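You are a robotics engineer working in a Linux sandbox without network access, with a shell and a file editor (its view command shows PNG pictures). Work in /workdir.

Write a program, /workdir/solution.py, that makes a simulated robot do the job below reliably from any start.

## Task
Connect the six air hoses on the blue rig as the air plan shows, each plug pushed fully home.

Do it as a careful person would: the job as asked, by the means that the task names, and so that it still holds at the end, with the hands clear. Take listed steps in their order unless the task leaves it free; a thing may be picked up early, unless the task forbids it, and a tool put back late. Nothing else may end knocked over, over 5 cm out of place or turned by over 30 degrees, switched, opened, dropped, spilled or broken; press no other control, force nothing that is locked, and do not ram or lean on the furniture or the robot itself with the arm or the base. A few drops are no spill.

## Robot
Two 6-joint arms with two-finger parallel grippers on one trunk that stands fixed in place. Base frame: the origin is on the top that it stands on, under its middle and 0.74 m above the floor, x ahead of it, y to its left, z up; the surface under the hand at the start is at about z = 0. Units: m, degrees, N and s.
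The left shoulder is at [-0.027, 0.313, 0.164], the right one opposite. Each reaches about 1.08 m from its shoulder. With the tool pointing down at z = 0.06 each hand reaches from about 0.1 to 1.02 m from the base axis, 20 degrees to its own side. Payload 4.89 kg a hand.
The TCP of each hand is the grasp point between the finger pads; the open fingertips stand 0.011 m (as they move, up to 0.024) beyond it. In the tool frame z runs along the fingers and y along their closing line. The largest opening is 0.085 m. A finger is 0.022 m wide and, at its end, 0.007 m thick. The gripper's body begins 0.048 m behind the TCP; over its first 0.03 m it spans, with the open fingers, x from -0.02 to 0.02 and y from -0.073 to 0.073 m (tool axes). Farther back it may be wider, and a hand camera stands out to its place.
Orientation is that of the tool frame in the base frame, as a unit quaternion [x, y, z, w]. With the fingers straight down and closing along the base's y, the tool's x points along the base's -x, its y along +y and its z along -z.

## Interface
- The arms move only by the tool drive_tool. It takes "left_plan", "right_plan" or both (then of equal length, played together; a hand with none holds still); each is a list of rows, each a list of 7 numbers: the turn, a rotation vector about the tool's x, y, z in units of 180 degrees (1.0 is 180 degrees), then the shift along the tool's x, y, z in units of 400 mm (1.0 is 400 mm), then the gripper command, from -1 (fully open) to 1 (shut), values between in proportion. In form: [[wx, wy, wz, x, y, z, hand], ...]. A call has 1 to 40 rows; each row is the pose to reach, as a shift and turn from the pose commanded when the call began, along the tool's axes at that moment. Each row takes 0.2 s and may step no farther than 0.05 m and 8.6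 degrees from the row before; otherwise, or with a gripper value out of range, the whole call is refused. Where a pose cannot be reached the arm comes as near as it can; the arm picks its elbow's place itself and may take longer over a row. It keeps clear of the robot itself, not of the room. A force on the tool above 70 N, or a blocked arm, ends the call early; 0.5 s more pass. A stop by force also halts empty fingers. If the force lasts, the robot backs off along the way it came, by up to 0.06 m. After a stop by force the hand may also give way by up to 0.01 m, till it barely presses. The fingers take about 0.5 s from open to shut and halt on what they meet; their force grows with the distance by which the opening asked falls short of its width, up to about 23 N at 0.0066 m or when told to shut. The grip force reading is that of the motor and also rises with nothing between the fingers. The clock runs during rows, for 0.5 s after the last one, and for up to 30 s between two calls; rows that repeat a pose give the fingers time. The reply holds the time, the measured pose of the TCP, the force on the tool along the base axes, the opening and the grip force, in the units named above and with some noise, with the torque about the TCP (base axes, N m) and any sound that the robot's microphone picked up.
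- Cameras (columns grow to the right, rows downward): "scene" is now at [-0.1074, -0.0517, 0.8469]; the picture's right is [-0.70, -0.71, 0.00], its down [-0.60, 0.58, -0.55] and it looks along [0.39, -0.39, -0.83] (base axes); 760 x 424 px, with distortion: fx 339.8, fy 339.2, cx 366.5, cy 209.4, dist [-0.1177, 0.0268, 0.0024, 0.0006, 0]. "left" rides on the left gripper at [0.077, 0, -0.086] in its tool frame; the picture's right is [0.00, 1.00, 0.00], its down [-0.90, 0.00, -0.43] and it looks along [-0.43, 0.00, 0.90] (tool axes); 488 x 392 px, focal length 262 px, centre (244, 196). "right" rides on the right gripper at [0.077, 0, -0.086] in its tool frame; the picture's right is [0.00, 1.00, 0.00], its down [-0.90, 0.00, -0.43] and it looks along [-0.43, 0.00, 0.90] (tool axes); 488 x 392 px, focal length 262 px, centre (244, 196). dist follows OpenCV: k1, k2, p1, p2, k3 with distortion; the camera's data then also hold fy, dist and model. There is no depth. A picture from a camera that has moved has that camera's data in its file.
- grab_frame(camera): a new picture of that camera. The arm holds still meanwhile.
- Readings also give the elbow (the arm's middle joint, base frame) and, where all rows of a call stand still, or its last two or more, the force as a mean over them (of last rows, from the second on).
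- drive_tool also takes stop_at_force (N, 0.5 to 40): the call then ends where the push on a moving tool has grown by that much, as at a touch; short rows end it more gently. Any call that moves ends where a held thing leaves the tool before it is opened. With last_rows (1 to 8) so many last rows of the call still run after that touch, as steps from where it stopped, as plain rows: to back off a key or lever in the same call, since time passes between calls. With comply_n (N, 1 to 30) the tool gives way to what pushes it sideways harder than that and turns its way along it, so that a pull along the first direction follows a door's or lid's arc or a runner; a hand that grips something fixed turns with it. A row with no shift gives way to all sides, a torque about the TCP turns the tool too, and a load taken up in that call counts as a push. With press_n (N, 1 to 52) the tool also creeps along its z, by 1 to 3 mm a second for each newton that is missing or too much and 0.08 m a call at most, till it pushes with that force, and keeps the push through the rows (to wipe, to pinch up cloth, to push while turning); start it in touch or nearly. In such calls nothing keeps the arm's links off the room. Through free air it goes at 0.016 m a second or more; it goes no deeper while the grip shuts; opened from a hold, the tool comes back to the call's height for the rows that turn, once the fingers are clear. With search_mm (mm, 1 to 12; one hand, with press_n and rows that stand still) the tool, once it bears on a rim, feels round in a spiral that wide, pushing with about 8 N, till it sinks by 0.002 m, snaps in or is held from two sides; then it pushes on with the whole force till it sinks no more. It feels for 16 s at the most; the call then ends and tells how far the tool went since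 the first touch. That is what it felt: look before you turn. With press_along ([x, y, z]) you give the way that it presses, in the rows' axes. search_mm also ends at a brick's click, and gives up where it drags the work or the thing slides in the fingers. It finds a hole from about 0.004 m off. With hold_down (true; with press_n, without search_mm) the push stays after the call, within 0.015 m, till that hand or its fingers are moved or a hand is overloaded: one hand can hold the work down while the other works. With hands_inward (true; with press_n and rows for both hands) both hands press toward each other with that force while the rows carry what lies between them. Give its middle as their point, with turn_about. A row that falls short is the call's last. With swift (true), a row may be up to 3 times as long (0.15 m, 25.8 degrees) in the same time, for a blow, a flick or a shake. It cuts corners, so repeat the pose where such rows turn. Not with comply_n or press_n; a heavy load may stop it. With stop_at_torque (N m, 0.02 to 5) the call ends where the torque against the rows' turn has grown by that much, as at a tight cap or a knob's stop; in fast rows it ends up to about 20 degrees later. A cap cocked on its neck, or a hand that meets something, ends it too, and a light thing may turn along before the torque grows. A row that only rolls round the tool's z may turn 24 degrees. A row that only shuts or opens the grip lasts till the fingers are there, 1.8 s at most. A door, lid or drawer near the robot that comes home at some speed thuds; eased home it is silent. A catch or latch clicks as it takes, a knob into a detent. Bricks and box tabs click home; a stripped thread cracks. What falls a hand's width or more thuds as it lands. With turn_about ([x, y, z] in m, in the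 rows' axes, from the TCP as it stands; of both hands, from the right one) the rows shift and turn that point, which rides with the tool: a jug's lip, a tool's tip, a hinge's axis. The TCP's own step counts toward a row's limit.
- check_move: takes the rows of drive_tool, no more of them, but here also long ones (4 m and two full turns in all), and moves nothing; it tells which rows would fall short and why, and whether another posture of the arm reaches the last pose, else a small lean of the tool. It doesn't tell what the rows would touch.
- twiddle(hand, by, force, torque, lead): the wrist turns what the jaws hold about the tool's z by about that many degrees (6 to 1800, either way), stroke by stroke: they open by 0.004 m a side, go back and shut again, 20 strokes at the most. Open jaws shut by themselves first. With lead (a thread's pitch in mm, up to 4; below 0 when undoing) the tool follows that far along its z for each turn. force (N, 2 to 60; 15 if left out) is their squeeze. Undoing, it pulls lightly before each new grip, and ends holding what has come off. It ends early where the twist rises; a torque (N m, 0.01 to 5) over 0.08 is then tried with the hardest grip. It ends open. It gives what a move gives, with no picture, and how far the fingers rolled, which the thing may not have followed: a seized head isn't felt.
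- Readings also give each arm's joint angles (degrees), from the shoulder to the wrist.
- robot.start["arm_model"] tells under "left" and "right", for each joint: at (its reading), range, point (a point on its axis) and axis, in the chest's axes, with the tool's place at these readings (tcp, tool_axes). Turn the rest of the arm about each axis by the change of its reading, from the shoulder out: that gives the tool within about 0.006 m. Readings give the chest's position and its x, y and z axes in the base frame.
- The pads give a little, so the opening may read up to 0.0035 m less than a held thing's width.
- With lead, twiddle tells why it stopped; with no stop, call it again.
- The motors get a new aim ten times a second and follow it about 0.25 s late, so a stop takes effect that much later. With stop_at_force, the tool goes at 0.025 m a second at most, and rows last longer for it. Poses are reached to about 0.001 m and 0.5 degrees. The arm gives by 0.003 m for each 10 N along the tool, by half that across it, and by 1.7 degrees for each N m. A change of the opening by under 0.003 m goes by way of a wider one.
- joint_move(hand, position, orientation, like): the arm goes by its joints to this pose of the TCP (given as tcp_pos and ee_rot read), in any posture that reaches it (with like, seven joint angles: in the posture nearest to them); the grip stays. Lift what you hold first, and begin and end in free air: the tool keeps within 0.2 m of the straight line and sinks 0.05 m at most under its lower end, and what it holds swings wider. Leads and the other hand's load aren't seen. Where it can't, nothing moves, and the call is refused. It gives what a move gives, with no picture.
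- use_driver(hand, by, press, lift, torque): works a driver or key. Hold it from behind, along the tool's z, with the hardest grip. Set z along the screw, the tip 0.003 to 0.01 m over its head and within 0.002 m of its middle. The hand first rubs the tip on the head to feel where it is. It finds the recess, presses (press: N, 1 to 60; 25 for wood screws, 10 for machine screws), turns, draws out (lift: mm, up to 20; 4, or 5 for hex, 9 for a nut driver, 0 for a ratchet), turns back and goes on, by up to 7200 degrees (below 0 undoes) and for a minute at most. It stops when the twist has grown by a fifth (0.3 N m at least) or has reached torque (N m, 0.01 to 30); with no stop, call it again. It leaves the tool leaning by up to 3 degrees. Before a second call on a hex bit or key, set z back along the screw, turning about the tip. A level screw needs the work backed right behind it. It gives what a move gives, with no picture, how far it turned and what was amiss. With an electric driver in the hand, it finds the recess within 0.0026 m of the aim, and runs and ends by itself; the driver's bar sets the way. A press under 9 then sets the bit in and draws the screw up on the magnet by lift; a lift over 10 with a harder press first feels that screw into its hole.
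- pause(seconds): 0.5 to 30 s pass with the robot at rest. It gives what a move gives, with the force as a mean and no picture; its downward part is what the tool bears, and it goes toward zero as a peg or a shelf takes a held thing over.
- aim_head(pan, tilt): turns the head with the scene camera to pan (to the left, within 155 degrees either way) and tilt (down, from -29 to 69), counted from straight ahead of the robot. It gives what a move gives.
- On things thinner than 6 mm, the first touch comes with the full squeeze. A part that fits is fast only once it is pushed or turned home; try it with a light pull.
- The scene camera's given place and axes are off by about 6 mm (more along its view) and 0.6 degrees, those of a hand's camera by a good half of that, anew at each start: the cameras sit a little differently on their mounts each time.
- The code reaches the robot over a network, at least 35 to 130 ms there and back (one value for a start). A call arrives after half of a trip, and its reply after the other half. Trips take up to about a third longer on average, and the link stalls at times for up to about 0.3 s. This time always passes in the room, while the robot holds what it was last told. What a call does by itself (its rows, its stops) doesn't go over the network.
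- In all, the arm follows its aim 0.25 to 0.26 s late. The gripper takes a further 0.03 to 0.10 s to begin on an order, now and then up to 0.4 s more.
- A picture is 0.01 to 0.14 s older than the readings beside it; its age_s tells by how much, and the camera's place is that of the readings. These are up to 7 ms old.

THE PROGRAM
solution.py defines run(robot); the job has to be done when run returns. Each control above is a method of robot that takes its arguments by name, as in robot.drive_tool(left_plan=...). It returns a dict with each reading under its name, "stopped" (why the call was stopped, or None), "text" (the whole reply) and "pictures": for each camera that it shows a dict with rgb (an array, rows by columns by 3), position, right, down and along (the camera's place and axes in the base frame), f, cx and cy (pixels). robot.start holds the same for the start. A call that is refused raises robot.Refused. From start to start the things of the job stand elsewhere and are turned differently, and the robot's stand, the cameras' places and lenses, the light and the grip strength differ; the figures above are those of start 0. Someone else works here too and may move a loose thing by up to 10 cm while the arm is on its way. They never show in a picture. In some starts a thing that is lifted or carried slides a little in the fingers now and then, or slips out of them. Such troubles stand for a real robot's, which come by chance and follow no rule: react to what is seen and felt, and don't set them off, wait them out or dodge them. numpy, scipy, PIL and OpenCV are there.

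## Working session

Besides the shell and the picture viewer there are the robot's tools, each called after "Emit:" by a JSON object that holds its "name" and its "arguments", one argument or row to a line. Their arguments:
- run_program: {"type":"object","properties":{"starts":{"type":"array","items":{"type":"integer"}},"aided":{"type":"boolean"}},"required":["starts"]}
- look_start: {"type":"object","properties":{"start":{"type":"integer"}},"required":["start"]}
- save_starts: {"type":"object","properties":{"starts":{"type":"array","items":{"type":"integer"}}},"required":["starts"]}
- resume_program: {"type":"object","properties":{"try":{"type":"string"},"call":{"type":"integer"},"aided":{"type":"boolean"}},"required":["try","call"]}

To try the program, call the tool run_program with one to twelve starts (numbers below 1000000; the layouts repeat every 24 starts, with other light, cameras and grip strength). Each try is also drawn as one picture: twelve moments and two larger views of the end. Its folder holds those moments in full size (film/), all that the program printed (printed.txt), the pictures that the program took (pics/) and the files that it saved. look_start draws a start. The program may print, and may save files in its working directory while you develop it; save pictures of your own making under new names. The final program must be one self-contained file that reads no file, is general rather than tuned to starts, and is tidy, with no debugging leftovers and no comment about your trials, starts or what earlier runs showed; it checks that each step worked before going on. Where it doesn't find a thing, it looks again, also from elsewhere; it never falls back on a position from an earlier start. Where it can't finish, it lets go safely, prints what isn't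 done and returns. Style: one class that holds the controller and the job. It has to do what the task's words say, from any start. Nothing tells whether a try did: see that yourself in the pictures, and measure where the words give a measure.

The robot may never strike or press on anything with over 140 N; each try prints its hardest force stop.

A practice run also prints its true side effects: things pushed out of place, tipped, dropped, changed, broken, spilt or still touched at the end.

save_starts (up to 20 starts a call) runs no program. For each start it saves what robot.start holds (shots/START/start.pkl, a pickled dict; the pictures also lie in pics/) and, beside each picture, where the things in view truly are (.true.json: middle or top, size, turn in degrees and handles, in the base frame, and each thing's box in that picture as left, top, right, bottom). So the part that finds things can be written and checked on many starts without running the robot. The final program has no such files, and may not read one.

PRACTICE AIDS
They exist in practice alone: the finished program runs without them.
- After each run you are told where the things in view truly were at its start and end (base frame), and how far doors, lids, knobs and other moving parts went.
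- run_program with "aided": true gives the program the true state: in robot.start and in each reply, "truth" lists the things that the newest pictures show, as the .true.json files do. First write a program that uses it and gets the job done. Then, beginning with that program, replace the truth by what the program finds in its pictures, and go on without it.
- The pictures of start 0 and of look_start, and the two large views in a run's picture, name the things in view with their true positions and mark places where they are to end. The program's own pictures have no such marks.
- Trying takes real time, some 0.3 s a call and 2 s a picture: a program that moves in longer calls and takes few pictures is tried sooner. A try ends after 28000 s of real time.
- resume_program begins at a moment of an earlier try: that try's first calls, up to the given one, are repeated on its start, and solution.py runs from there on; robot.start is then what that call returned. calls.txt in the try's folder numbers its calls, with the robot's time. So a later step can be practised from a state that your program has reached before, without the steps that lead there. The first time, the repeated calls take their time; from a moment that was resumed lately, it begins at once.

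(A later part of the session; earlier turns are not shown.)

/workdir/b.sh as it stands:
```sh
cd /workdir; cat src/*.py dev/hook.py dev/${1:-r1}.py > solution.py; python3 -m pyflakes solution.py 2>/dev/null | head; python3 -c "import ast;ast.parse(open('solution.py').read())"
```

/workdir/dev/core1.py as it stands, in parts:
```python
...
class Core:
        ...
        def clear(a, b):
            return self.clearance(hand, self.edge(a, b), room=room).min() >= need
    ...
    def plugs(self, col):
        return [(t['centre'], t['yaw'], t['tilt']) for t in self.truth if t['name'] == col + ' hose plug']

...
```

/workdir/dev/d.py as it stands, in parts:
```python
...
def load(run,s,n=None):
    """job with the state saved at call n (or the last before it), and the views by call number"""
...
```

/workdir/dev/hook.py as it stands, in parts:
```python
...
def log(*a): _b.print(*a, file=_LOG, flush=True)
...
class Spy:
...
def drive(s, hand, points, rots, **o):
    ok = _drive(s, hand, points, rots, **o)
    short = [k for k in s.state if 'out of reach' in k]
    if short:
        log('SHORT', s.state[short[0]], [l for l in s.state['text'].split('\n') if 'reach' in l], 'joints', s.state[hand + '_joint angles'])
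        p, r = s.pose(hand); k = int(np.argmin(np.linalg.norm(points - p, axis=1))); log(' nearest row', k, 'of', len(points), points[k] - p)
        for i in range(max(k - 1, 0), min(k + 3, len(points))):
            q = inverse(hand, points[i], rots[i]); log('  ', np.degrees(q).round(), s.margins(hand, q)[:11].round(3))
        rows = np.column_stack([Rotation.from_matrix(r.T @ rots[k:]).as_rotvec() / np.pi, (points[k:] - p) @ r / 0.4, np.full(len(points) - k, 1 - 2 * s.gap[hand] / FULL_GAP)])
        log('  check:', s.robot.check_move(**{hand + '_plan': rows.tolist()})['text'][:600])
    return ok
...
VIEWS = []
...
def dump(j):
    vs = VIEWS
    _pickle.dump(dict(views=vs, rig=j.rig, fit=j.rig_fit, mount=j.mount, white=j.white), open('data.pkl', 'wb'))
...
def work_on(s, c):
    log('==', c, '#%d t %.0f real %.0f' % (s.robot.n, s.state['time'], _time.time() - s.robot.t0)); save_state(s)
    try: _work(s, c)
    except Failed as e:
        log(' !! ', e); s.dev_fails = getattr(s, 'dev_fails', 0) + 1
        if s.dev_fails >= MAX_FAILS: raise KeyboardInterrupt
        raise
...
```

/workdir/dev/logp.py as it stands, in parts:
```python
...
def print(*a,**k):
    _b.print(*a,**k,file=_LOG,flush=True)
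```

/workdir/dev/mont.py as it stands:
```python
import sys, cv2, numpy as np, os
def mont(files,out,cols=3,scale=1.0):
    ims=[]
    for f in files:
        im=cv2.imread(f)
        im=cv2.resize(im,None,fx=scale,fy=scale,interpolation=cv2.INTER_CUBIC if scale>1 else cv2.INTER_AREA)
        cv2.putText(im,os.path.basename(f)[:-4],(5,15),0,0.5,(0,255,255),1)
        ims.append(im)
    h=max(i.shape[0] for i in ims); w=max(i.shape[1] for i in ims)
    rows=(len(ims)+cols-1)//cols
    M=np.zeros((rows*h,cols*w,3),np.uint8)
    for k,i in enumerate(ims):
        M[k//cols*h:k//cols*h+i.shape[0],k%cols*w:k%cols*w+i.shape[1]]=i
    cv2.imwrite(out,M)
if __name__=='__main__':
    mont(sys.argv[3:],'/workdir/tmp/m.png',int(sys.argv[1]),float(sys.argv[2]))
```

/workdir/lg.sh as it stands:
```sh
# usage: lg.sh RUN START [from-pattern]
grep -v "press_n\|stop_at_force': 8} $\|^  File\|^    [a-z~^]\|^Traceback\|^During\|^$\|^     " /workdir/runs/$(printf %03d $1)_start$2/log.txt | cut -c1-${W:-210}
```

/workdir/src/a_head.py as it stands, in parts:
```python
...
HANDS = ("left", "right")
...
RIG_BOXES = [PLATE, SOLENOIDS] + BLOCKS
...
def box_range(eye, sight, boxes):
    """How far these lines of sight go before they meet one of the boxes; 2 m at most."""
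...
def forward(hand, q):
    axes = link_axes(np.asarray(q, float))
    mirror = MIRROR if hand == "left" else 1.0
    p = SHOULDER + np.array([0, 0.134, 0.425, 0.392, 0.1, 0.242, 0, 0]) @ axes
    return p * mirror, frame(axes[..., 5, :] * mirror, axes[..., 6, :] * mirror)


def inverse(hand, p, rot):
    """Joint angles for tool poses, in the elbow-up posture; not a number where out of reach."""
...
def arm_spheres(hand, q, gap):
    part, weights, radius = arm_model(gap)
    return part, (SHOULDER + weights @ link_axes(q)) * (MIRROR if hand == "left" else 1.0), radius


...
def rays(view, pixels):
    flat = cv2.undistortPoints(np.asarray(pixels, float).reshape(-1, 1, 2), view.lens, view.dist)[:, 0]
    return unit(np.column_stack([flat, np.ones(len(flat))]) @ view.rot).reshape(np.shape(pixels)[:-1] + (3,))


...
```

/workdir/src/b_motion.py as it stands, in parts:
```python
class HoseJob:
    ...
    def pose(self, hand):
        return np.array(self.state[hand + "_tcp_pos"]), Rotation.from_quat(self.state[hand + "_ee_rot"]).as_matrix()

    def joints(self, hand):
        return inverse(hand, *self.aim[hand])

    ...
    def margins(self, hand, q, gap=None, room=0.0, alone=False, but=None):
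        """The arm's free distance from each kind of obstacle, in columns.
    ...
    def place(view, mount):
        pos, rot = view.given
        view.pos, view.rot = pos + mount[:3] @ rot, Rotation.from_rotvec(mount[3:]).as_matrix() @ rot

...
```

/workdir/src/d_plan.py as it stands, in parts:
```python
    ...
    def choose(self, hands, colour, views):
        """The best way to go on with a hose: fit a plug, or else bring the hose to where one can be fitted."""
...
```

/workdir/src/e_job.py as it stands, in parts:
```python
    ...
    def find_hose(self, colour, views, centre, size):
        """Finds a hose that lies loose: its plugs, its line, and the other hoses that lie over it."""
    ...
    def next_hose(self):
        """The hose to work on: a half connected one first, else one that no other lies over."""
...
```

```bash
cd /workdir; for s in 2 21; do echo; sh lg.sh 23 $s | sed -n '/== black/,$p' | head -24; done; for s in 8 13; do echo; sh lg.sh 23 $s | sed -n '/== /,$p'; done
```

```text
== black #70 t 207 real 189
  choose #70 black r 2 az110 lean48 f+1 c0.60 st-140 from285 (3 s)
  find_plugs #74 black: [ 0.1933 -0.3829  0.007 ] [-0.97 -0.23  0.  ] 0.99 | [ 0.1823 -0.3384  0.007 ] [-0.97 -0.24  0.  ] 0.98 (1 s)
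  sight_lying #74 under [] truth [[0.184, -0.338, 0.007, -76.0, 90], [0.195, -0.382, 0.007, -76.0, 91]] (8 s)
  choose #74 black r 2 az110 lean48 f+1 c0.48 st-140 from284 (2 s)
  take #79 at [ 0.0176 -0.     -0.0297] gap 0.0142 (1 s)
  stand_second #85 [-0.017  -0.0142 -0.    ] side -1 truth [[0.005, -0.0, 0.038, -157.0, 1], [-0.04, 0.012, -0.002, -176.0, 8]] (2 s)
  push_home #87 None ['the right tool went since the first touch: [-0.0014, 0.0023, -0.0206]'] (0 s)
== black #89 t 263 real 253
  find_plugs #92 black:  (2 s)
  find_plugs #94 black:  (2 s)
  find_plugs #100 black:  (5 s)
  find_plugs #100 black: [ 0.3955 -0.482   0.0928] [-0.2   0.17 -0.96] 0.32 | [ 0.3874 -0.472   0.0415] [ 0.24  0.48 -0.84] 0.30 (5 s)
  find_plugs #100 black:  (2 s)
 ! sight_loose failed: the free black plug was not where it was expected
 !!  the free black plug was not where it was expected
== black #100 t 299 real 300
  find_plugs #103 black: [ 0.4339 -0.5214  0.0578] [-0.01  0.16 -0.99] 0.37 (1 s)
  find_plugs #106 black: [ 0.3885 -0.5101  0.0563] [ 0.2  -0.95 -0.24] 0.32 (3 s)
  find_plugs #112 black:  (9 s)
  find_plugs #112 black:  (4 s)
  find_plugs #112 black:  (0 s)
 ! sight_loose failed: the free black plug was not where it was expected
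 !!  the free black plug was not where it was expected

== black #71 t 208 real 202
  choose #71 black l 2 az100 lean20 f-1 c1.74 st-150 from68 (6 s)
  find_plugs #76 black: [ 0.3382 -0.1728  0.007 ] [-0.93  0.37 -0.  ] 0.98 | [ 0.3549 -0.1305  0.007 ] [-0.93  0.36 -0.  ] 0.98 (1 s)
  sight_lying #76 under [] truth [[0.356, -0.131, 0.007, -112.0, 90], [0.339, -0.173, 0.007, -112.0, 90]] (11 s)
  choose #76 black l 2 az100 lean20 f-1 c1.59 st-150 from69 (3 s)
  take #81 at [ 0.0204 -0.     -0.0232] gap 0.0138 (1 s)
  stand_second #87 [-0.0189 -0.0111 -0.    ] side -1 truth [[0.011, -0.001, 0.051, -168.0, 1], [0.019, -0.01, 0.016, -165.0, 24]] (3 s)
  push_home #89 None ['the left tool went since the first touch: [-0.0001, 0.0013, -0.0292]'] (0 s)
== black #91 t 280 real 275
  find_plugs #94 black: [ 0.439  -0.3063  0.0744] [ 0.67  0.08 -0.73] 0.37 (2 s)
  find_plugs #96 black: [ 0.4396 -0.3076  0.0744] [ 0.68  0.01 -0.73] 0.40 (3 s)
  find_plugs #102 black: [ 0.4409 -0.3064  0.0752] [ 0.72  0.07 -0.69] 0.30 (4 s)
  find_plugs #102 black:  (4 s)
  find_plugs #102 black: [ 0.6882 -0.369   0.007 ] [-0.01 -1.    0.  ] 0.40 (1 s)
 ! sight_loose failed: the free black plug was not where it was expected
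 !!  the free black plug was not where it was expected
== black #102 t 307 real 315
  find_plugs #103 black:  (1 s)
  find_plugs #103 black:  (1 s)
  find_plugs #109 black:  (6 s)
  find_plugs #109 black: [ 0.4361 -0.3094  0.0687] [ 0.53  0.03 -0.85] 0.40 | [ 0.4089 -0.3037  0.0821] [-0.5  -0.45 -0.74] 0.34 | [ 0.4512 -0.296   0.0984] [0.92 0.22 0.33] 0.31 (4 s)
  find_plugs #109 black:  (1 s)
 ! sight_loose failed: the free black plug was not where it was expected
 !!  the free black plug was not where it was expected

== green #35 t 81 real 95
  choose #35 green l 3 az220 lean62 f+1 c0.68 st120 from273 (2 s)
  find_plugs #40 green: [0.1099 0.3227 0.007 ] [-1.   -0.08  0.  ] 0.99 | [0.1134 0.2773 0.007 ] [-1.   -0.07  0.  ] 0.93 (1 s)
  sight_lying #40 under [] truth [[0.111, 0.323, 0.007, -86.0, 90], [0.114, 0.277, 0.007, -86.0, 90]] (5 s)
  choose #40 green l 3 az220 lean62 f+1 c0.50 st120 from274 (2 s)
  take #45 at [ 0.0153 -0.     -0.0298] gap 0.0141 (0 s)
  stand_second #51 [-0.0126  0.0213 -0.    ] side 1 truth [[-0.015, 0.025, 0.031, -50.0, 9], [0.012, -0.015, 0.059, -49.0, 1]] (2 s)
  push_home #53 None ['the left tool went since the first touch: [-0.0011, -0.0013, -0.0132]'] (0 s)
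== green #55 t 154 real 154
  find_plugs #58 green: [0.3565 0.0387 0.0991] [ 0.32 -0.12 -0.94] 0.66 | [0.4016 0.0364 0.0747] [-0.23 -0.16 -0.96] 0.51 (2 s)
  find_plugs #60 green: [0.3559 0.0391 0.099 ] [ 0.29 -0.11 -0.95] 0.77 (3 s)
  sight_loose #60 truth [[0.354, 0.038, 0.1, -51.0, 17], [0.373, 0.012, 0.071, -49.0, 1]] (11 s)
  choose #60 green l KNOCK az70 lean48 f+1 c0.24 from69 (1 s)
  take #65 at [ 0.0131 -0.     -0.0293] gap 0.0134 (1 s)
  push_home #68 None ['the left tool went since the first touch: [0.0, 0.0008, -0.0125]'] (0 s)
== black #70 t 204 real 199
  choose #70 black l 2 az110 lean48 f+1 c1.36 st-140 from77 (5 s)
  find_plugs #74 black: [0.109  0.1276 0.007 ] [-0.97  0.25  0.  ] 0.86 | [0.0979 0.0838 0.007 ] [-0.96  0.28  0.  ] 0.81 (1 s)
  sight_lying #74 under [] truth [[0.11, 0.127, 0.007, -104.0, 90], [0.099, 0.083, 0.007, -105.0, 90]] (8 s)
  choose #74 black l 2 az110 lean48 f+1 c1.49 st-140 from75 (2 s)
   #79 left rows 2 t 230 F [1.08, 0.99, 4.24] gap 0.0051  
 ! take failed: the black hose was missed
 !!  the black hose was missed
== black #81 t 233 real 236
  choose #81 black l 2 az200 lean48 f+1 c2.16 st100 from74 (3 s)
  find_plugs #85 black: [0.0644 0.1295 0.007 ] [-1.    0.09  0.  ] 0.82 | [0.0556 0.0799 0.0107] [-0.98  0.1   0.18] 0.79 (1 s)
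  sight_lying #85 under [] truth [[0.066, 0.129, 0.01, -97.0, 99], [0.057, 0.079, 0.011, -96.0, 100]] (7 s)
  choose #85 black l 2 az110 lean48 f+1 c0.64 st-140 from85 (2 s)
   #89 left rows 8 t 252 F [1.9, 0.5, 1.0] gap 0.0268 {'stop_at_force': 8} ['stopped in row 2 (left hand): the force on the tool changed ']
 ! take failed: the black hose was missed
 !!  the black hose was missed
== black #92 t 256 real 268
  choose #92 black l 2 az110 lean48 f+1 c1.84 st-140 from85 (2 s)
  find_plugs #96 black: [0.0446 0.0766 0.007 ] [-1.    0.05  0.  ] 0.85 | [0.0534 0.1397 0.007 ] [-0.98  0.18  0.  ] 0.76 (1 s)
  sight_lying #96 under [] truth [[0.054, 0.139, 0.01, -98.0, 99], [0.046, 0.076, 0.011, -92.0, 100]] (6 s)
  choose #96 black l 2 az110 lean48 f+1 c0.70 st-140 from80 (3 s)
  take #101 at [ 0.0187  0.     -0.0292] gap 0.0139 (1 s)
  stand_second #105 [ 0.0041  0.0219 -0.    ] side -1 truth [[-0.053, 0.018, 0.078, -154.0, 9], [-0.098, 0.038, 0.009, -168.0, 23]] (2 s)
   #108 left rows 15 t 317 F [-0.5, 0.4, 0.5] gap 0.0141 {'stop_at_force': 18} ['stopped in row 6 (left hand): the force on the tool changed ']
   #112 left rows 5 t 341 F [0.2, 1.1, 0.1] gap 0.0137 {'stop_at_force': 18} ['stopped in row 4 (left hand): the force on the tool changed ']
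   #116 left rows 5 t 366 F [0.6, -0.6, 1.4] gap 0.0137 {'stop_at_force': 18} ['stopped in row 4 (left hand): the force on the tool changed ']
 ! push_home failed: the black plug did not go in
   #119 left rows 9 t 380 F [-5.6, -1.3, 15.9] gap 0.0137  
 !!  the black plug did not go in
== black #121 t 383 real 407
  choose #121 black l 2 az110 lean48 f+1 c1.90 st-140 from80 (3 s)
  find_plugs #125 black: [0.0777 0.0333 0.0097] [-0.9  -0.42  0.13] 0.94 | [0.0472 0.1442 0.0162] [-0.93  0.28  0.22] 0.50 (1 s)
  sight_lying #125 under ['yellow'] truth [[0.049, 0.141, 0.023, -100.0, 120], [0.079, 0.033, 0.01, -64.0, 99]] (6 s)
== blue #125 t 392 real 426
  choose #125 blue l 1 az80 lean10 f-1 c2.31 st-160 from276 (3 s)
  find_plugs #129 blue: [ 0.3181 -0.2763  0.007 ] [-0.99 -0.13 -0.  ] 0.99 | [ 0.3216 -0.3241  0.007 ] [-0.99 -0.15  0.  ] 0.99 (1 s)
  sight_lying #129 under [] truth [[0.319, -0.276, 0.007, -83.0, 90], [0.322, -0.324, 0.007, -81.0, 90]] (7 s)
  choose #129 blue l 1 az80 lean10 f-1 c2.42 st-160 from278 (6 s)
  take #134 at [ 0.0203  0.     -0.0218] gap 0.014 (0 s)
   #136 left rows 31 t 436 F [1.7, -0.3, -0.8] gap 0.0134  ['stopped in row 16 (left hand): the arm was blocked (forearm ']
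   #138 left rows 26 t 451 F [0.6, -0.6, 5.1] gap 0.0143  ['stopped in row 26 (left hand): the force on the tool passed ']
 !!  the blue hose was held up on the way
== blue #140 t 454 real 502
  choose #140 blue l MOVE w14 to [0.333 0.39  0.009] az-139 lean0 f+1 c-0.22 from279 (29 s)
  find_plugs #144 blue: [ 0.4329 -0.2617  0.007 ] [ 0.99  0.15 -0.  ] 0.32 (2 s)
  find_plugs #144 blue: [ 0.324  -0.2847  0.0239] [-0.54 -0.06 -0.84] 0.45 | [ 0.3275 -0.3082  0.0018] [-0.46 -0.13 -0.88] 0.34 (5 s)
 ! sight_lying failed: the blue hose is not where it was
 !!  the blue hose is not where it was
<run_path>.Failed: the blue hose is not where it was
KeyboardInterrupt
done 552 s {'3': 'green', 'KNOCK': 'green'}

== green #47 t 97 real 104
  choose #47 green l MOVE w6 to [0.414 0.446 0.005] az76 lean25 f+1 c-0.19 from343 (29 s)
  find_plugs #52 green: [0.0283 0.239  0.007 ] [-1.    0.05  0.  ] 0.99 | [0.03   0.2847 0.007 ] [-1.    0.03 -0.  ] 0.99 (1 s)
  sight_lying #52 under ['red'] truth [[0.031, 0.285, 0.007, -92.0, 90], [0.03, 0.239, 0.007, -93.0, 90]] (31 s)
== black #52 t 140 real 153
  choose #52 black l MOVE w6 to [0.345 0.454 0.011] az-144 lean48 f+1 c0.72 from183 (12 s)
  find_plugs #56 black: [0.0829 0.081  0.007 ] [-1.   -0.07  0.  ] 0.71 | [0.09   0.1067 0.0039] [-0.85  0.48 -0.21] 0.47 | [0.1398 0.0863 0.0018] [ 0.97  0.13 -0.19] 0.35 (2 s)
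  sight_lying #56 under [] truth [[0.091, 0.105, 0.007, 67.0, 86], [0.085, 0.08, 0.009, 98.0, 95]] (17 s)
  choose #56 black l MOVE w14 to [0.235 0.443 0.009] az160 lean48 f+1 c2.02 from105 (7 s)
   #60 left rows 8 t 182 F [-0.2, -0.6, 2.4] gap 0.0254 {'stop_at_force': 8} ['stopped in row 6 (left hand): the force on the tool changed ']
 ! take failed: the black hose was missed
 !!  the black hose was missed
== black #63 t 186 real 205
  choose #63 black l MOVE w14 to [0.232 0.417 0.009] az-167 lean25 f-1 c2.04 from274 (9 s)
  find_plugs #67 black: [0.084  0.0812 0.0105] [-0.99 -0.09  0.09] 0.76 | [0.0894 0.1053 0.0043] [-0.88  0.44 -0.19] 0.55 | [0.1412 0.0835 0.0029] [ 0.94 -0.26 -0.21] 0.33 (2 s)
  sight_lying #67 under [] truth [[0.09, 0.105, 0.007, 67.0, 86], [0.085, 0.081, 0.009, 98.0, 95]] (13 s)
  choose #67 black l MOVE w6 to [0.362 0.413 0.011] az187 lean25 f+1 c0.06 from63 (9 s)
 ! take failed: the black hose was missed
 !!  the black hose was missed
== black #74 t 223 real 248
  choose #74 black l MOVE w6 to [0.346 0.415 0.011] az175 lean25 f+1 c0.07 from105 (13 s)
  find_plugs #78 black: [0.0841 0.0813 0.0097] [-0.99 -0.11  0.07] 0.83 | [0.0894 0.1056 0.007 ] [-0.88  0.47 -0.  ] 0.39 (1 s)
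  sight_lying #78 under [] truth [[0.09, 0.105, 0.007, 67.0, 86], [0.085, 0.08, 0.009, 99.0, 95]] (16 s)
  choose #78 black l MOVE w6 to [0.432 0.397 0.011] az162 lean0 f+1 c0.23 from25 (9 s)
   #82 left rows 8 t 259 F [0.8, 0.7, -0.4] gap 0.026 {'stop_at_force': 8} ['stopped in row 4 (left hand): the force on the tool changed ']
 ! take failed: the black hose was missed
 !!  the black hose was missed
== black #85 t 263 real 295
  choose #85 black l MOVE w6 to [0.345 0.416 0.011] az169 lean25 f+1 c0.05 from164 (9 s)
  find_plugs #89 black: [0.0839 0.0814 0.0105] [-0.99 -0.1   0.08] 0.67 | [0.0892 0.1051 0.007 ] [-0.9   0.43 -0.  ] 0.51 (1 s)
  sight_lying #89 under [] truth [[0.09, 0.105, 0.007, 67.0, 86], [0.085, 0.08, 0.009, 99.0, 95]] (12 s)
  choose #89 black l MOVE w6 to [0.357 0.418 0.011] az165 lean25 f+1 c0.16 from79 (7 s)
   #93 left rows 8 t 293 F [0.9, 2.2, 0.3] gap 0.0255 {'stop_at_force': 8} ['stopped in row 6 (left hand): the force on the tool changed ']
   #94 left rows 2 t 294 F [-1.6, 3.6, 1.1] gap 0.0255  
 ! take failed: the black hose was missed
 !!  the black hose was missed
== blue #96 t 296 real 331
  choose #96 blue l 1 az160 lean20 f-1 c1.40 st-100 from301 (4 s)
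  find_plugs #100 blue: [ 0.2355 -0.3448  0.007 ] [-0.86 -0.51  0.  ] 0.99 | [ 0.2591 -0.384   0.007 ] [-0.86 -0.51  0.  ] 0.99 (1 s)
  sight_lying #100 under [] truth [[0.237, -0.344, 0.007, -59.0, 90], [0.261, -0.384, 0.007, -59.0, 90]] (8 s)
  choose #100 blue l 1 az160 lean20 f-1 c1.44 st-100 from301 (2 s)
  take #105 at [ 0.0234 -0.     -0.0244] gap 0.014 (0 s)
  stand_second #110 [-0.0006 -0.0214 -0.    ] side -1 truth [[-0.01, 0.036, 0.078, -107.0, 2], [-0.014, -0.012, 0.033, -104.0, 14]] (2 s)
   #113 left rows 8 t 348 F [-1.3, 0.8, -8.1] gap 0.0135 {'stop_at_force': 18} ['stopped in row 5 (left hand): the arm was blocked (forearm o']
   #120 left rows 7 t 390 F [0.4, -1.7, 0.5] gap 0.0135 {'stop_at_force': 18} ['stopped in row 5 (left hand): the arm was blocked (forearm o']
 ! push_home failed: the blue plug did not go in
   #123 left rows 18 t 405 F [-3.3, -6.4, 22.5] gap 0.0135  
 !!  the blue plug did not go in
<run_path>.Failed: the blue plug did not go in
KeyboardInterrupt
done 446 s {}
```

```bash
cd /workdir; ls runs/023_start8 | head -30 | tr '\n' ' '; grep -n "^1[01][0-9] \|^13[0-9] " runs/023_start8/calls.txt | head -0; python3 - <<'E'
exec(open('dev/d.py').read())
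j,V=load(23,8,125); print(j.rig)
j,V=load(23,13,96); print(j.rig)
E
python3 dev/mont.py 2 1 runs/023_start8/film/1[01]*.png runs/023_start13/film/1[01]*.png
```

```text
calls.txt data.pkl film film.png log.txt pics printed.txt solution.py state0035.pkl state0055.pkl state0070.pkl state0081.pkl state0092.pkl state0121.pkl state0125.pkl state0140.pkl [ 0.3043 -0.0101  0.    ]
[ 0.2535 -0.0599  0.    ]
```

View /workdir/runs/023_start8/film.png

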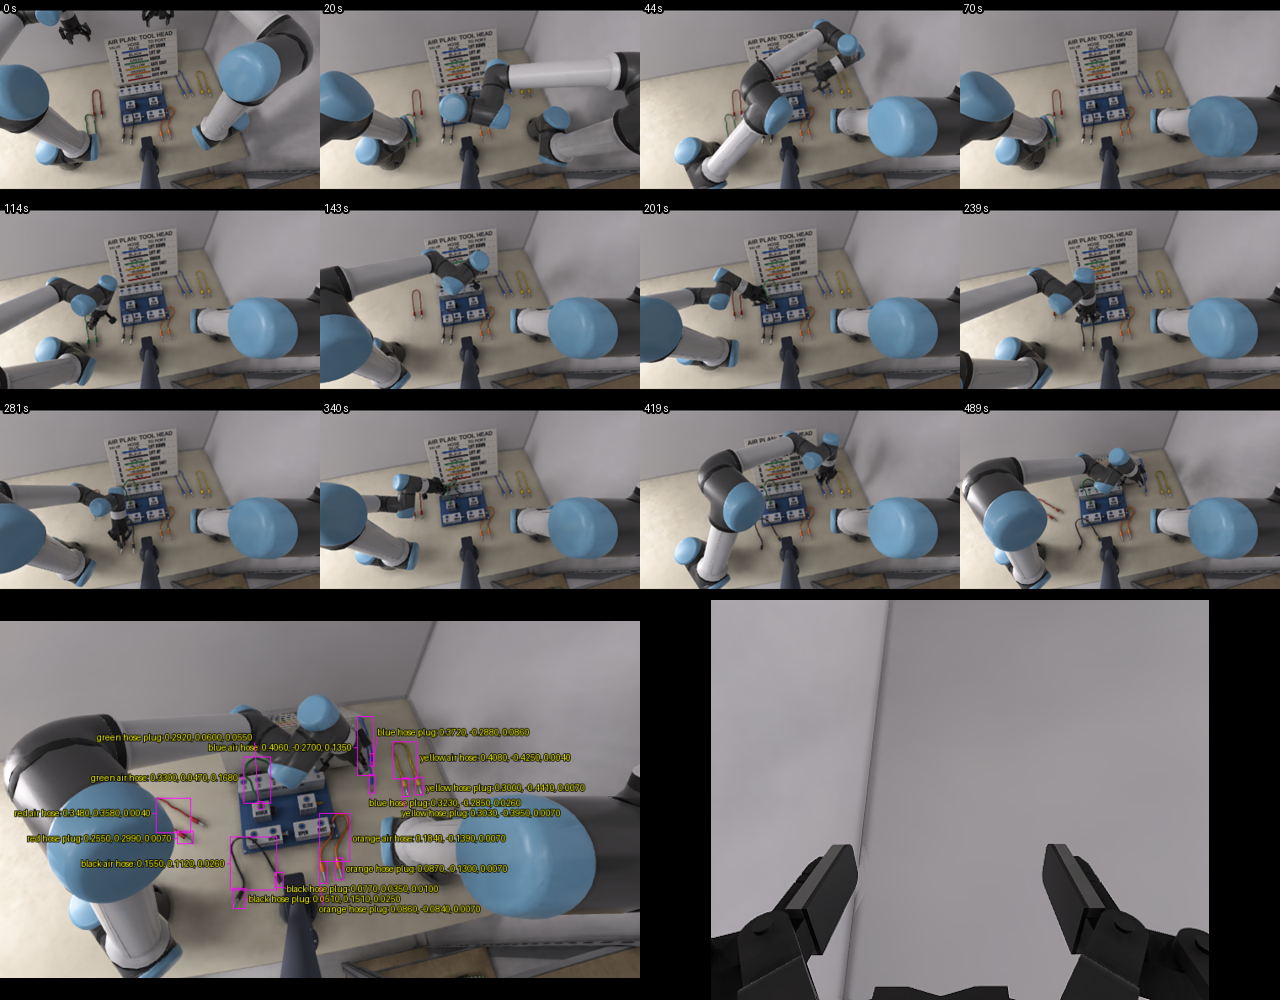

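View /workdir/runs/023_start13/film.png

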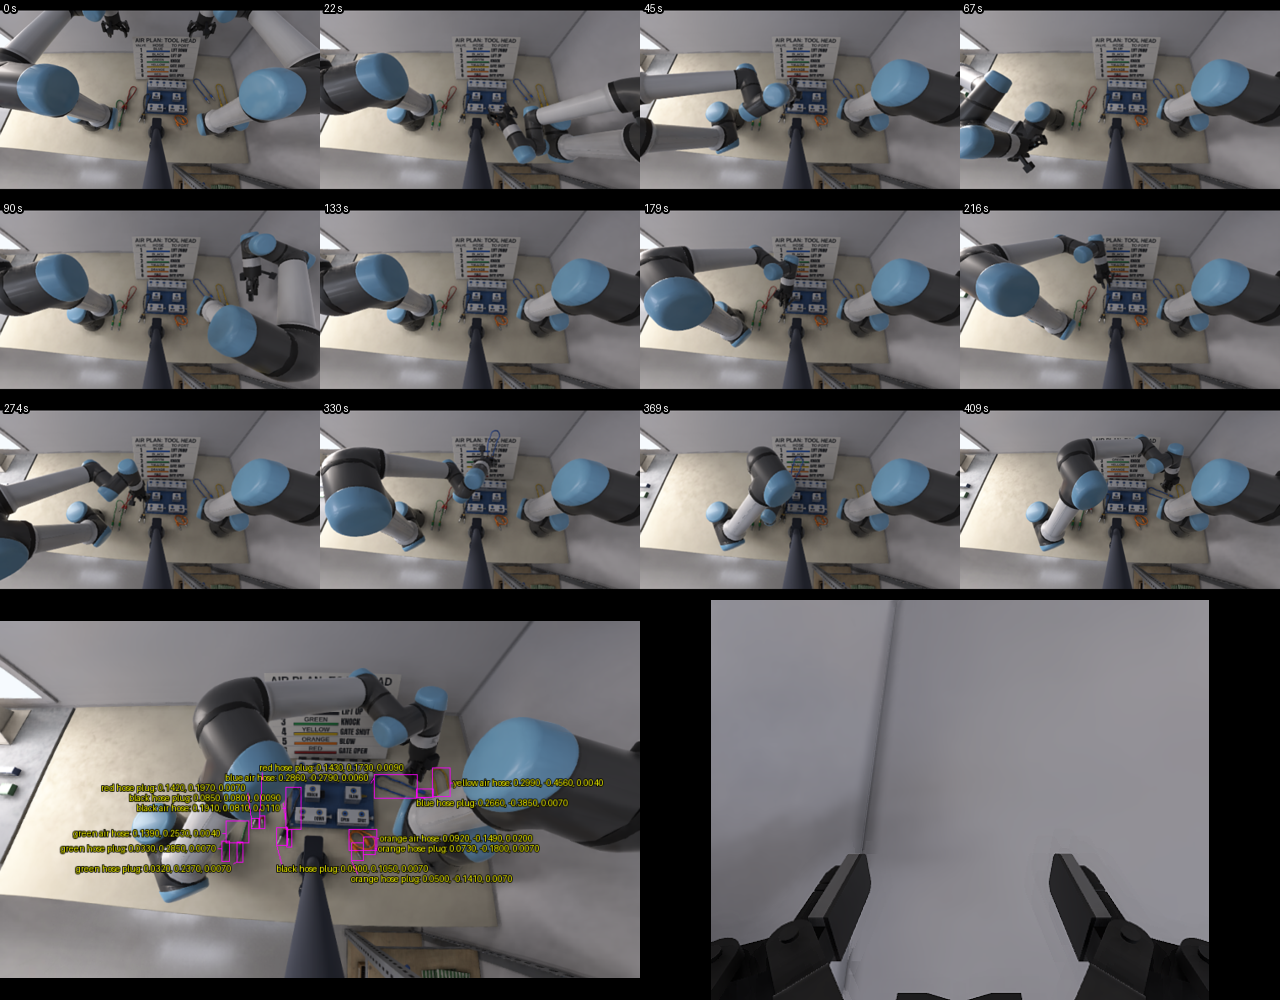

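```bash
cd /workdir; python3 - <<'E'
s=open('dev/hook.py').read()
s=s.replace("    short = [k for k in s.state if 'out of reach' in k]\n","""    if s.state['stopped'] and ('blocked' in s.state['stopped'] or 'passed' in s.state['stopped']):
        q = inverse(hand, *s.pose(hand)); log('BLOCK', s.state['stopped'][:200], '| q', np.degrees(q).round(1), 'tcp', s.pose(hand)[0], 'aim', points[-1], 'margins', s.margins(hand, q)[:11].round(3), 'other', np.degrees(s.joints(HANDS[hand == 'left'])).round(0))
    short = [k for k in s.state if 'out of reach' in k]
""")
s+='''
def restore(j, run, start, n):
    f = '/workdir/runs/%03d_start%d/' % (run, start)
    d = _pickle.load(open(f + 'state%04d.pkl' % n, 'rb')); d.pop('state'); d.pop('dev_fails', 0); vars(j).update(d); j.robot.n = n
    want = sum(j.overview.values(), []); V = {}
    for v in _pickle.load(open(f + 'data.pkl', 'rb'))['views']:
        if v.n <= n: VIEWS.append(SimpleNamespace(**vars(v)))
        if v.n in want:
            j.place(v, j.mount[v.camera]); v.clear = v.clear.astype(np.float32) / 255; h, w = v.clear.shape
            px = np.stack(np.meshgrid(np.arange(1.5, w, 4), np.arange(1.5, h, 4)), -1)
            v.range = cv2.resize(box_range(v.pos - j.rig, rays(v, px), RIG_BOXES).astype(np.float32), (w, h)); V[v.n] = v
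    j.overview = {k: [V[i] for i in l] for k, l in j.overview.items()}
def find_resume(robot):
    import glob
    t = robot.start['time']; best = None
    for f in glob.glob('/workdir/runs/*/state*.pkl'):
        if int(f.split('/')[3][:3]) in RESUME_RUNS:
            st = _pickle.load(open(f, 'rb'))['state']
            e = abs(st['time'] - t) + 100 * np.abs(np.r_[st['left_tcp_pos'], st['right_tcp_pos']] - np.r_[robot.start['left_tcp_pos'], robot.start['right_tcp_pos']]).sum()
            if best is None or e < best[0]: best = (e, f)
    a = best[1].split('/'); log('resume', best)
    return int(a[3][:3]), int(a[3].split('start')[1]), int(a[4][5:9])
'''
open('dev/hook.py','w').write(s)
E
cat > dev/r2.py <<'E'
RESUME_RUNS = range(23, 999)
STEPS = 1
def run(robot):
    import traceback
    where = find_resume(robot); robot = Spy(robot); j = HoseJob(robot); restore(j, *where)
    try:
        for _ in range(STEPS):
            try: j.work_on(j.next_hose())
            except Failed: pass
    except (Exception, KeyboardInterrupt): log(traceback.format_exc())
    finally: dump(j)
    log('done %.0f s' % (_time.time() - robot.t0), j.seated)
E
sh b.sh r2
```

```text
(no output)
```

Emit:
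{"name": "resume_program", "arguments": {
  "try": "023_start13",
  "call": 96,
  "aided": true
}}

```text
start 13: the program ran to its end; ended at 360 s after 25 calls; force stops 0; side effects: none; picture: runs/024_start13/film.png
truly, at the start (base frame, m): blue air hose middle [0.34, -0.308, 0.004]; blue hose plug middle [0.237, -0.344, 0.007], turned -59.0 degrees; blue hose plug middle [0.261, -0.384, 0.007], turned -59.0 degrees; black air hose middle [0.191, 0.08, 0.011]; black hose plug middle [0.091, 0.105, 0.007], turned 67.0 degrees; black hose plug middle [0.085, 0.08, 0.009], turned 98.0 degrees; green air hose middle [0.137, 0.258, 0.004]; green hose plug middle [0.03, 0.239, 0.007], turned -93.0 degrees; yellow air hose middle [0.299, -0.456, 0.004]; yellow hose plug middle [0.189, -0.446, 0.007], turned -83.0 degrees; orange air hose middle [0.092, -0.149, 0.02]; orange hose plug middle [0.05, -0.141, 0.007], turned -59.0 degrees; orange hose plug middle [0.073, -0.18, 0.007], turned -59.0 degrees; red air hose middle [0.248, 0.192, 0.006]; red hose plug middle [0.151, 0.235, 0.013], turned 58.0 degrees; red hose plug middle [0.145, 0.212, 0.009], turned 86.0 degrees
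truly, at the end (base frame, m): blue air hose middle [0.324, 0.032, 0.194]; blue hose plug middle [0.323, 0.05, 0.079], turned -108.0 degrees; blue hose plug middle [0.317, 0.021, 0.099], turned -104.0 degrees; black air hose middle [0.191, 0.081, 0.011]; black hose plug middle [0.09, 0.104, 0.007], turned 68.0 degrees; black hose plug middle [0.085, 0.08, 0.009], turned 99.0 degrees; green air hose middle [0.137, 0.259, 0.004]; yellow air hose middle [0.299, -0.456, 0.004]; orange air hose middle [0.092, -0.149, 0.02]; orange hose plug middle [0.05, -0.141, 0.007], turned -59.0 degrees; orange hose plug middle [0.073, -0.18, 0.007], turned -59.0 degrees; red air hose middle [0.247, 0.184, 0.008]; air plan middle [0.484, -0.04, 0.133], turned -88.0 degrees
```

Emit:
{"name": "resume_program", "arguments": {
  "try": "023_start8",
  "call": 125,
  "aided": true
}}

```text
start 8: the program ran to its end; ended at 412 s after 4 calls; force stops 0; side effects: none; picture: runs/025_start8/film.png
truly, at the start (base frame, m): blue air hose middle [0.427, -0.286, 0.007]; blue hose plug middle [0.319, -0.276, 0.007], turned -83.0 degrees; blue hose plug middle [0.322, -0.324, 0.007], turned -81.0 degrees; black air hose middle [0.194, 0.086, 0.043]; black hose plug middle [0.11, 0.127, 0.007], turned -104.0 degrees; black hose plug middle [0.099, 0.083, 0.007], turned -105.0 degrees; green air hose middle [0.219, 0.313, 0.004]; yellow air hose middle [0.408, -0.425, 0.004]; yellow hose plug middle [0.303, -0.395, 0.007], turned -94.0 degrees; yellow hose plug middle [0.3, -0.441, 0.007], turned -94.0 degrees; orange air hose middle [0.184, -0.139, 0.007]; orange hose plug middle [0.086, -0.084, 0.007], turned -89.0 degrees; orange hose plug middle [0.087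, -0.13, 0.007], turned -89.0 degrees; red air hose middle [0.379, 0.275, 0.004]; red hose plug middle [0.27, 0.29, 0.007], turned -86.0 degrees; red hose plug middle [0.274, 0.244, 0.007], turned -86.0 degrees
truly, at the end (base frame, m): blue air hose middle [0.427, -0.286, 0.007]; blue hose plug middle [0.319, -0.276, 0.007], turned -83.0 degrees; blue hose plug middle [0.322, -0.324, 0.007], turned -81.0 degrees; black air hose middle [0.167, 0.116, 0.028]; black hose plug middle [0.068, 0.156, 0.01], turned -99.0 degrees; black hose plug middle [0.07, 0.079, 0.01], turned -88.0 degrees; green air hose middle [0.331, 0.041, 0.174]; green hose plug middle [0.292, 0.06, 0.066], turned -44.0 degrees; green hose plug middle [0.373, 0.012, 0.071], turned -48.0 degrees; yellow air hose middle [0.408, -0.425, 0.004]; yellow hose plug middle [0.303, -0.395, 0.007], turned -94.0 degrees; yellow hose plug middle [0.3, -0.441, 0.007], turned -94.0 degrees; orange air hose middle [0.184, -0.139, 0.007]; orange hose plug middle [0.086, -0.084, 0.007], turned -89.0 degrees; orange hose plug middle [0.087, -0.13, 0.007], turned -89.0 degrees; air plan middle [0.558, -0.062, 0.133], turned -88.0 degrees
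```

```bash
cd /workdir; cut -c1-330 runs/024_start13/log.txt | tail -14; cut -c1-330 runs/025_start8/log.txt | tail
```

```text
  find_plugs #100 blue: [ 0.259  -0.3839  0.007 ] [-0.86 -0.51  0.  ] 0.99 | [ 0.2353 -0.3447  0.007 ] [-0.86 -0.51  0.  ] 0.98 (1 s)
  sight_lying #100 under [] truth [[0.237, -0.344, 0.007, -59.0, 90], [0.261, -0.384, 0.007, -59.0, 90]] (8 s)
  choose #100 blue l 1 az160 lean20 f-1 c1.44 st-100 from301 (2 s)
   #104 left rows 8 t 320 F [-0.16, 0.36, -0.03] gap 0.026 {'stop_at_force': 8} 
  take #105 at [ 0.0238 -0.     -0.024 ] gap 0.0138 (0 s)
  stand_second #114 [-0.0039 -0.0216 -0.    ] side -1 truth [[0.0, 0.017, 0.039, -108.0, 5], [-0.002, -0.023, 0.032, -104.0, 9]] (3 s)
   #116 left rows 1 t 352 F [-0.59, 0.11, 4.45] gap 0.0127 {'press_n': 18, 'search_mm': 6} ['stopped in row 1 (left hand): the arm was blocked (forearm o']
BLOCK stopped in row 1 (left hand): the arm was blocked (forearm on something outside); the commanded pose is now the measured one | q [  57.6   47.2  147.1  264.2  126.  -167.4] tcp [0.299  0.0585 0.0993] aim [0.3003 0.0581 0.1275] margins [0.004 0.013 0.034 0.178 0.292 0.36  0.088 0.025 0.017 4.199 0.945] other [-20. -10.  60.
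   #117 left rows 8 t 353 F [0.1, 0.6, -6.1] gap 0.0122 {'stop_at_force': 18} ['stopped in row 4 (left hand): the arm was blocked (forearm o']
BLOCK stopped in row 4 (left hand): the arm was blocked (forearm on something outside); the commanded pose is now the measured one | q [  57.6   47.2  147.1  264.2  126.  -167.2] tcp [0.2989 0.0584 0.0994] aim [0.299  0.0585 0.0855] margins [0.004 0.013 0.034 0.178 0.293 0.36  0.088 0.025 0.017 4.199 0.945] other [-20. -10.  60.
   #118 left rows 8 t 355 F [0.2, 0.2, 0.1] gap 0.0  ['stopped in row 8 (left hand): the held thing left the tool; ']
 ! push_home failed: the blue hose was lost on the way
 !!  the blue hose was lost on the way
done 61 s {}
resume (np.float64(12.699999999999996), '/workdir/runs/023_start8/state0125.pkl')
== blue #125 t 400 real 0
  choose #125 blue l 1 az80 lean10 f-1 c2.31 st-160 from276 (2 s)
  find_plugs #129 blue: [ 0.3215 -0.3243  0.007 ] [-0.99 -0.16 -0.  ] 0.99 | [ 0.3181 -0.2764  0.007 ] [-0.99 -0.14 -0.  ] 0.99 (1 s)
  sight_lying #129 under ['yellow'] truth [[0.319, -0.276, 0.007, -83.0, 90], [0.322, -0.324, 0.007, -81.0, 90]] (5 s)
done 12 s {'3': 'green', 'KNOCK': 'green'}
```

```bash
cd /workdir; cat > dev/u4.py <<'E'
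exec(open('dev/d.py').read())
j,V=load(23,8,125); print(list(V)[-12:])
o=j.choose(j.rig_fit,'blue',j.overview[1]+j.overview[-1])
vs=[V[127],V[129]]; j.find_hose('blue',vs,j.lying['blue'].plugs[0].middle,(0.15,0.15)); o=j.choose(['left'],'blue',vs); print(o.cost,len(o.path))
j.gap['left']=0
for q in o.path[::len(o.path)//25]:
    part,c,r=arm_spheres('left',q,0.014)
    print(np.degrees(q).round(),forward('left',q)[0].round(2),'elbow',c[part==2][0].round(2),'w1',c[part==3][0].round(2),j.margins('left',q)[:9].round(3))
j,V=load(24,13,96); part,c,r=arm_spheres('left',np.radians([57.6,47.2,147.1,264.2,126.,-167.4]),0.014); print(c[part==3].round(3))
E
python3 dev/u4.py; sed -n 134,139p runs/023_start8/calls.txt
```

```text
[94, 96, 98, 103, 105, 123, 125, 127, 129, 131, 142, 144]
2.4196422396206767 87
[  55.   45.   73.  113.   81. -118.] [ 0.34 -0.27  0.04] elbow [0.22 0.16 0.46] w1 [ 0.44 -0.1   0.28] [0.01  0.075 0.068 0.117 0.185 0.304 0.024 0.265 0.14 ]
[  55.   42.   71.  108.   81. -118.] [ 0.34 -0.27  0.08] elbow [0.21 0.17 0.48] w1 [ 0.44 -0.1   0.33] [0.056 0.096 0.069 0.116 0.185 0.305 0.043 0.267 0.138]
[  55.   40.   67.  103.   81. -118.] [ 0.34 -0.27  0.13] elbow [0.2  0.19 0.49] w1 [ 0.44 -0.1   0.37] [0.102 0.122 0.07  0.121 0.185 0.306 0.062 0.269 0.137]
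[  55.   38.   63.   97.   81. -118.] [ 0.34 -0.27  0.17] elbow [0.19 0.19 0.5 ] w1 [ 0.44 -0.1   0.42] [0.148 0.145 0.071 0.122 0.185 0.307 0.081 0.272 0.135]
[  55.   37.   58.   91.   81. -118.] [ 0.34 -0.27  0.22] elbow [0.19 0.2  0.5 ] w1 [ 0.44 -0.1   0.47] [0.194 0.174 0.073 0.125 0.185 0.307 0.103 0.276 0.133]
[  55.   37.   52.   84.   81. -118.] [ 0.34 -0.27  0.27] elbow [0.19 0.2  0.5 ] w1 [ 0.44 -0.1   0.51] [0.24  0.21  0.073 0.136 0.185 0.308 0.135 0.28  0.13 ]
[  55.   38.   44.   77.   81. -118.] [ 0.34 -0.27  0.31] elbow [0.19 0.2  0.5 ] w1 [ 0.44 -0.1   0.56] [0.286 0.249 0.072 0.098 0.185 0.307 0.173 0.285 0.127]
[  54.   37.   44.   73.   78. -110.] [ 0.32 -0.27  0.32] elbow [0.19 0.2  0.5 ] w1 [ 0.44 -0.09  0.57] [0.293 0.252 0.076 0.096 0.183 0.31  0.182 0.285 0.13 ]
[ 52.  35.  49.  72.  72. -98.] [ 0.32 -0.24  0.31] elbow [0.19 0.22 0.51] w1 [ 0.46 -0.07  0.56] [0.284 0.238 0.089 0.115 0.164 0.323 0.168 0.283 0.135]
[ 49.  33.  54.  70.  66. -86.] [ 0.32 -0.22  0.31] elbow [0.2  0.24 0.52] w1 [ 0.48 -0.04  0.55] [0.279 0.227 0.102 0.135 0.148 0.335 0.165 0.28  0.14 ]
[ 46.  30.  59.  68.  61. -75.] [ 0.32 -0.2   0.3 ] elbow [0.2  0.25 0.53] w1 [ 0.49 -0.01  0.54] [0.276 0.218 0.114 0.136 0.135 0.346 0.168 0.277 0.139]
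[ 43.  28.  64.  66.  55. -63.] [ 0.31 -0.19  0.3 ] elbow [0.19 0.27 0.54] w1 [0.5  0.03 0.53] [0.277 0.214 0.126 0.139 0.124 0.357 0.156 0.274 0.14 ]
[ 40.  26.  68.  65.  49. -51.] [ 0.31 -0.17  0.31] elbow [0.19 0.28 0.55] w1 [0.51 0.06 0.51] [0.279 0.215 0.136 0.144 0.116 0.366 0.151 0.27  0.144]
[ 37.  24.  73.  63.  44. -39.] [ 0.31 -0.16  0.31] elbow [0.19 0.3  0.55] w1 [0.52 0.09 0.5 ] [0.284 0.217 0.145 0.152 0.112 0.375 0.148 0.267 0.15 ]
[ 34.  22.  78.  61.  38. -27.] [ 0.31 -0.15  0.31] elbow [0.18 0.31 0.56] w1 [0.52 0.13 0.49] [0.287 0.217 0.153 0.161 0.111 0.382 0.13  0.263 0.157]
[ 31.  20.  83.  59.  33. -17.] [ 0.32 -0.13  0.31] elbow [0.17 0.33 0.56] w1 [0.52 0.16 0.47] [0.283 0.213 0.161 0.17  0.109 0.389 0.104 0.26  0.164]
[29. 19. 87. 58. 28. -8.] [ 0.33 -0.12  0.3 ] elbow [0.17 0.34 0.57] w1 [0.52 0.18 0.46] [0.275 0.205 0.158 0.174 0.11  0.388 0.079 0.256 0.17 ]
[27. 18. 91. 56. 25. -0.] [ 0.33 -0.11  0.3 ] elbow [0.17 0.34 0.57] w1 [0.51 0.21 0.44] [0.27  0.2   0.156 0.178 0.114 0.388 0.059 0.253 0.172]
[24. 17. 95. 57. 24.  3.] [ 0.34 -0.09  0.29] elbow [0.16 0.35 0.57] w1 [0.51 0.24 0.43] [0.265 0.195 0.153 0.196 0.11  0.388 0.047 0.25  0.173]
[20. 15. 98. 59. 24.  4.] [ 0.36 -0.07  0.28] elbow [0.16 0.36 0.57] w1 [0.51 0.27 0.42] [0.258 0.188 0.15  0.22  0.104 0.388 0.037 0.247 0.173]
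[ 17.  13. 101.  61.  25.   5.] [ 0.38 -0.04  0.27] elbow [0.15 0.37 0.58] w1 [0.5  0.3  0.42] [0.25  0.18  0.148 0.243 0.101 0.39  0.029 0.244 0.173]
[ 13.  12. 104.  63.  25.   5.] [ 0.39 -0.02  0.27] elbow [0.14 0.38 0.58] w1 [0.49 0.33 0.41] [0.243 0.173 0.146 0.266 0.1   0.392 0.022 0.239 0.173]
[  9.  10. 107.  65.  26.   6.] [0.4  0.01 0.26] elbow [0.13 0.39 0.58] w1 [0.48 0.37 0.4 ] [0.235 0.165 0.145 0.288 0.102 0.395 0.017 0.233 0.174]
[  6.   9. 110.  66.  26.   7.] [0.41 0.03 0.25] elbow [0.12 0.39 0.58] w1 [0.47 0.39 0.39] [0.229 0.159 0.144 0.304 0.106 0.398 0.014 0.228 0.174]
[  3.   7. 113.  67.  26.   8.] [0.41 0.05 0.24] elbow [0.11 0.4  0.59] w1 [0.45 0.41 0.39] [0.223 0.153 0.144 0.32  0.117 0.402 0.014 0.22  0.174]
[ -1.   5. 116.  67.  27.   8.] [0.41 0.07 0.24] elbow [0.1  0.4  0.59] w1 [0.43 0.44 0.38] [0.216 0.146 0.143 0.333 0.129 0.407 0.017 0.211 0.174]
[ -4.   4. 120.  68.  27.   9.] [0.4  0.09 0.23] elbow [0.09 0.4  0.59] w1 [0.41 0.46 0.37] [0.209 0.139 0.143 0.346 0.143 0.412 0.024 0.202 0.174]
[ -7.   2. 123.  68.  26.  12.] [0.4  0.11 0.22] elbow [0.08 0.4  0.59] w1 [0.39 0.47 0.36] [0.2   0.132 0.144 0.351 0.163 0.418 0.037 0.189 0.174]
[-10.   0. 128.  66.  24.  19.] [0.39 0.12 0.21] elbow [0.06 0.4  0.59] w1 [0.36 0.48 0.35] [0.188 0.127 0.146 0.348 0.189 0.422 0.053 0.168 0.175]
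[[0.186 0.245 0.073]
 [0.141 0.216 0.073]
 [0.095 0.188 0.073]
 [0.059 0.171 0.059]
 [0.066 0.16  0.094]
 [0.073 0.149 0.129]
 [0.062 0.144 0.172]
 [0.099 0.131 0.161]
 [0.135 0.118 0.15 ]
 [0.171 0.105 0.139]]
134 423.5 s drive_tool
135 432.1 s drive_tool
136 435.6 s drive_tool
137 444.3 s drive_tool
138 450.7 s drive_tool
139 452.7 s drive_tool
```

```bash
cd /workdir; cat > solution.py <<'E'
def run(robot):
    print(robot.start['text'][:1200])
    robot.grab_frame(camera='scene'); robot.grab_frame(camera='left')
E
```

```text
(no output)
```

Emit:
{"name": "resume_program", "arguments": {
  "try": "023_start8",
  "call": 136
}}

```text
start 8: the program ran to its end; ended at 446 s after 2 calls; force stops 0; side effects: none; picture: runs/026_start8/film.png
truly, at the start (base frame, m): blue air hose middle [0.427, -0.286, 0.007]; blue hose plug middle [0.319, -0.276, 0.007], turned -83.0 degrees; blue hose plug middle [0.322, -0.324, 0.007], turned -81.0 degrees; black air hose middle [0.194, 0.086, 0.043]; black hose plug middle [0.11, 0.127, 0.007], turned -104.0 degrees; black hose plug middle [0.099, 0.083, 0.007], turned -105.0 degrees; green air hose middle [0.219, 0.313, 0.004]; yellow air hose middle [0.408, -0.425, 0.004]; yellow hose plug middle [0.303, -0.395, 0.007], turned -94.0 degrees; yellow hose plug middle [0.3, -0.441, 0.007], turned -94.0 degrees; orange air hose middle [0.184, -0.139, 0.007]; orange hose plug middle [0.086, -0.084, 0.007], turned -89.0 degrees; orange hose plug middle [0.087, -0.13, 0.007], turned -89.0 degrees; red air hose middle [0.379, 0.275, 0.004]; red hose plug middle [0.27, 0.29, 0.007], turned -86.0 degrees; red hose plug middle [0.274, 0.244, 0.007], turned -86.0 degrees
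truly, at the end (base frame, m): blue air hose middle [0.427, -0.286, 0.006]; blue hose plug middle [0.319, -0.281, 0.007], turned -81.0 degrees; blue hose plug middle [0.324, -0.325, 0.007], turned -82.0 degrees; black air hose middle [0.167, 0.116, 0.028]; black hose plug middle [0.068, 0.156, 0.01], turned -99.0 degrees; black hose plug middle [0.07, 0.079, 0.01], turned -88.0 degrees; green air hose middle [0.331, 0.041, 0.174]; green hose plug middle [0.292, 0.06, 0.066], turned -44.0 degrees; green hose plug middle [0.373, 0.012, 0.071], turned -48.0 degrees; yellow air hose middle [0.408, -0.425, 0.004]; yellow hose plug middle [0.303, -0.395, 0.007], turned -94.0 degrees; yellow hose plug middle [0.3, -0.441, 0.007], turned -94.0 degrees; orange air hose middle [0.184, -0.139, 0.007]; orange hose plug middle [0.086, -0.084, 0.007], turned -89.0 degrees; orange hose plug middle [0.087, -0.13, 0.007], turned -89.0 degrees; red air hose middle [0.379, 0.275, 0.004]
time: 445.5
left_tcp_pos: [0.3681, 0.1184, 0.2342]
left_ee_rot: [-0.494, 0.607, -0.37, -0.501]
left_contact_force: [0.7, 0.1, 0.7]
left_wrist_torque: [-0.02, 0.03, 0.02]
left_finger_gap: 0.0
left_gripper_force: 26.6
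left_joint angles: [-9.7, -3.9, 0.0, 126.8, 62.1, 27.1, 29.2]
left_elbow: [0.0317, 0.4049, 0.5898]
right_tcp_pos: [0.4245, -0.3488, 0.7636]
right_ee_rot: [0.08, 0.92, -0.034, 0.381]
right_contact_force: [-0.3, 0.2, 0.2]
right_wrist_torque: [0.02, -0.01, -0.02]
right_finger_gap: 0.0853
right_gripper_force: 0.1
right_joint angles: [-10.1, -20.2, 0.0, 60.0, 84.9, 90.0, -0.1]
right_elbow: [-0.0826, -0.384, 0.5595]
left joints allow a turn about the tool's z of: [200.0, -140.0]
chest position: [0.0001, 0.0002, 0.1639]
chest axes: [[1.0, 0.0, 0.0], [0.0, 1.0, 0.0], [0.0, 0.0, 1.0]]
head pan, tilt: [-10.6, 63.3]
```

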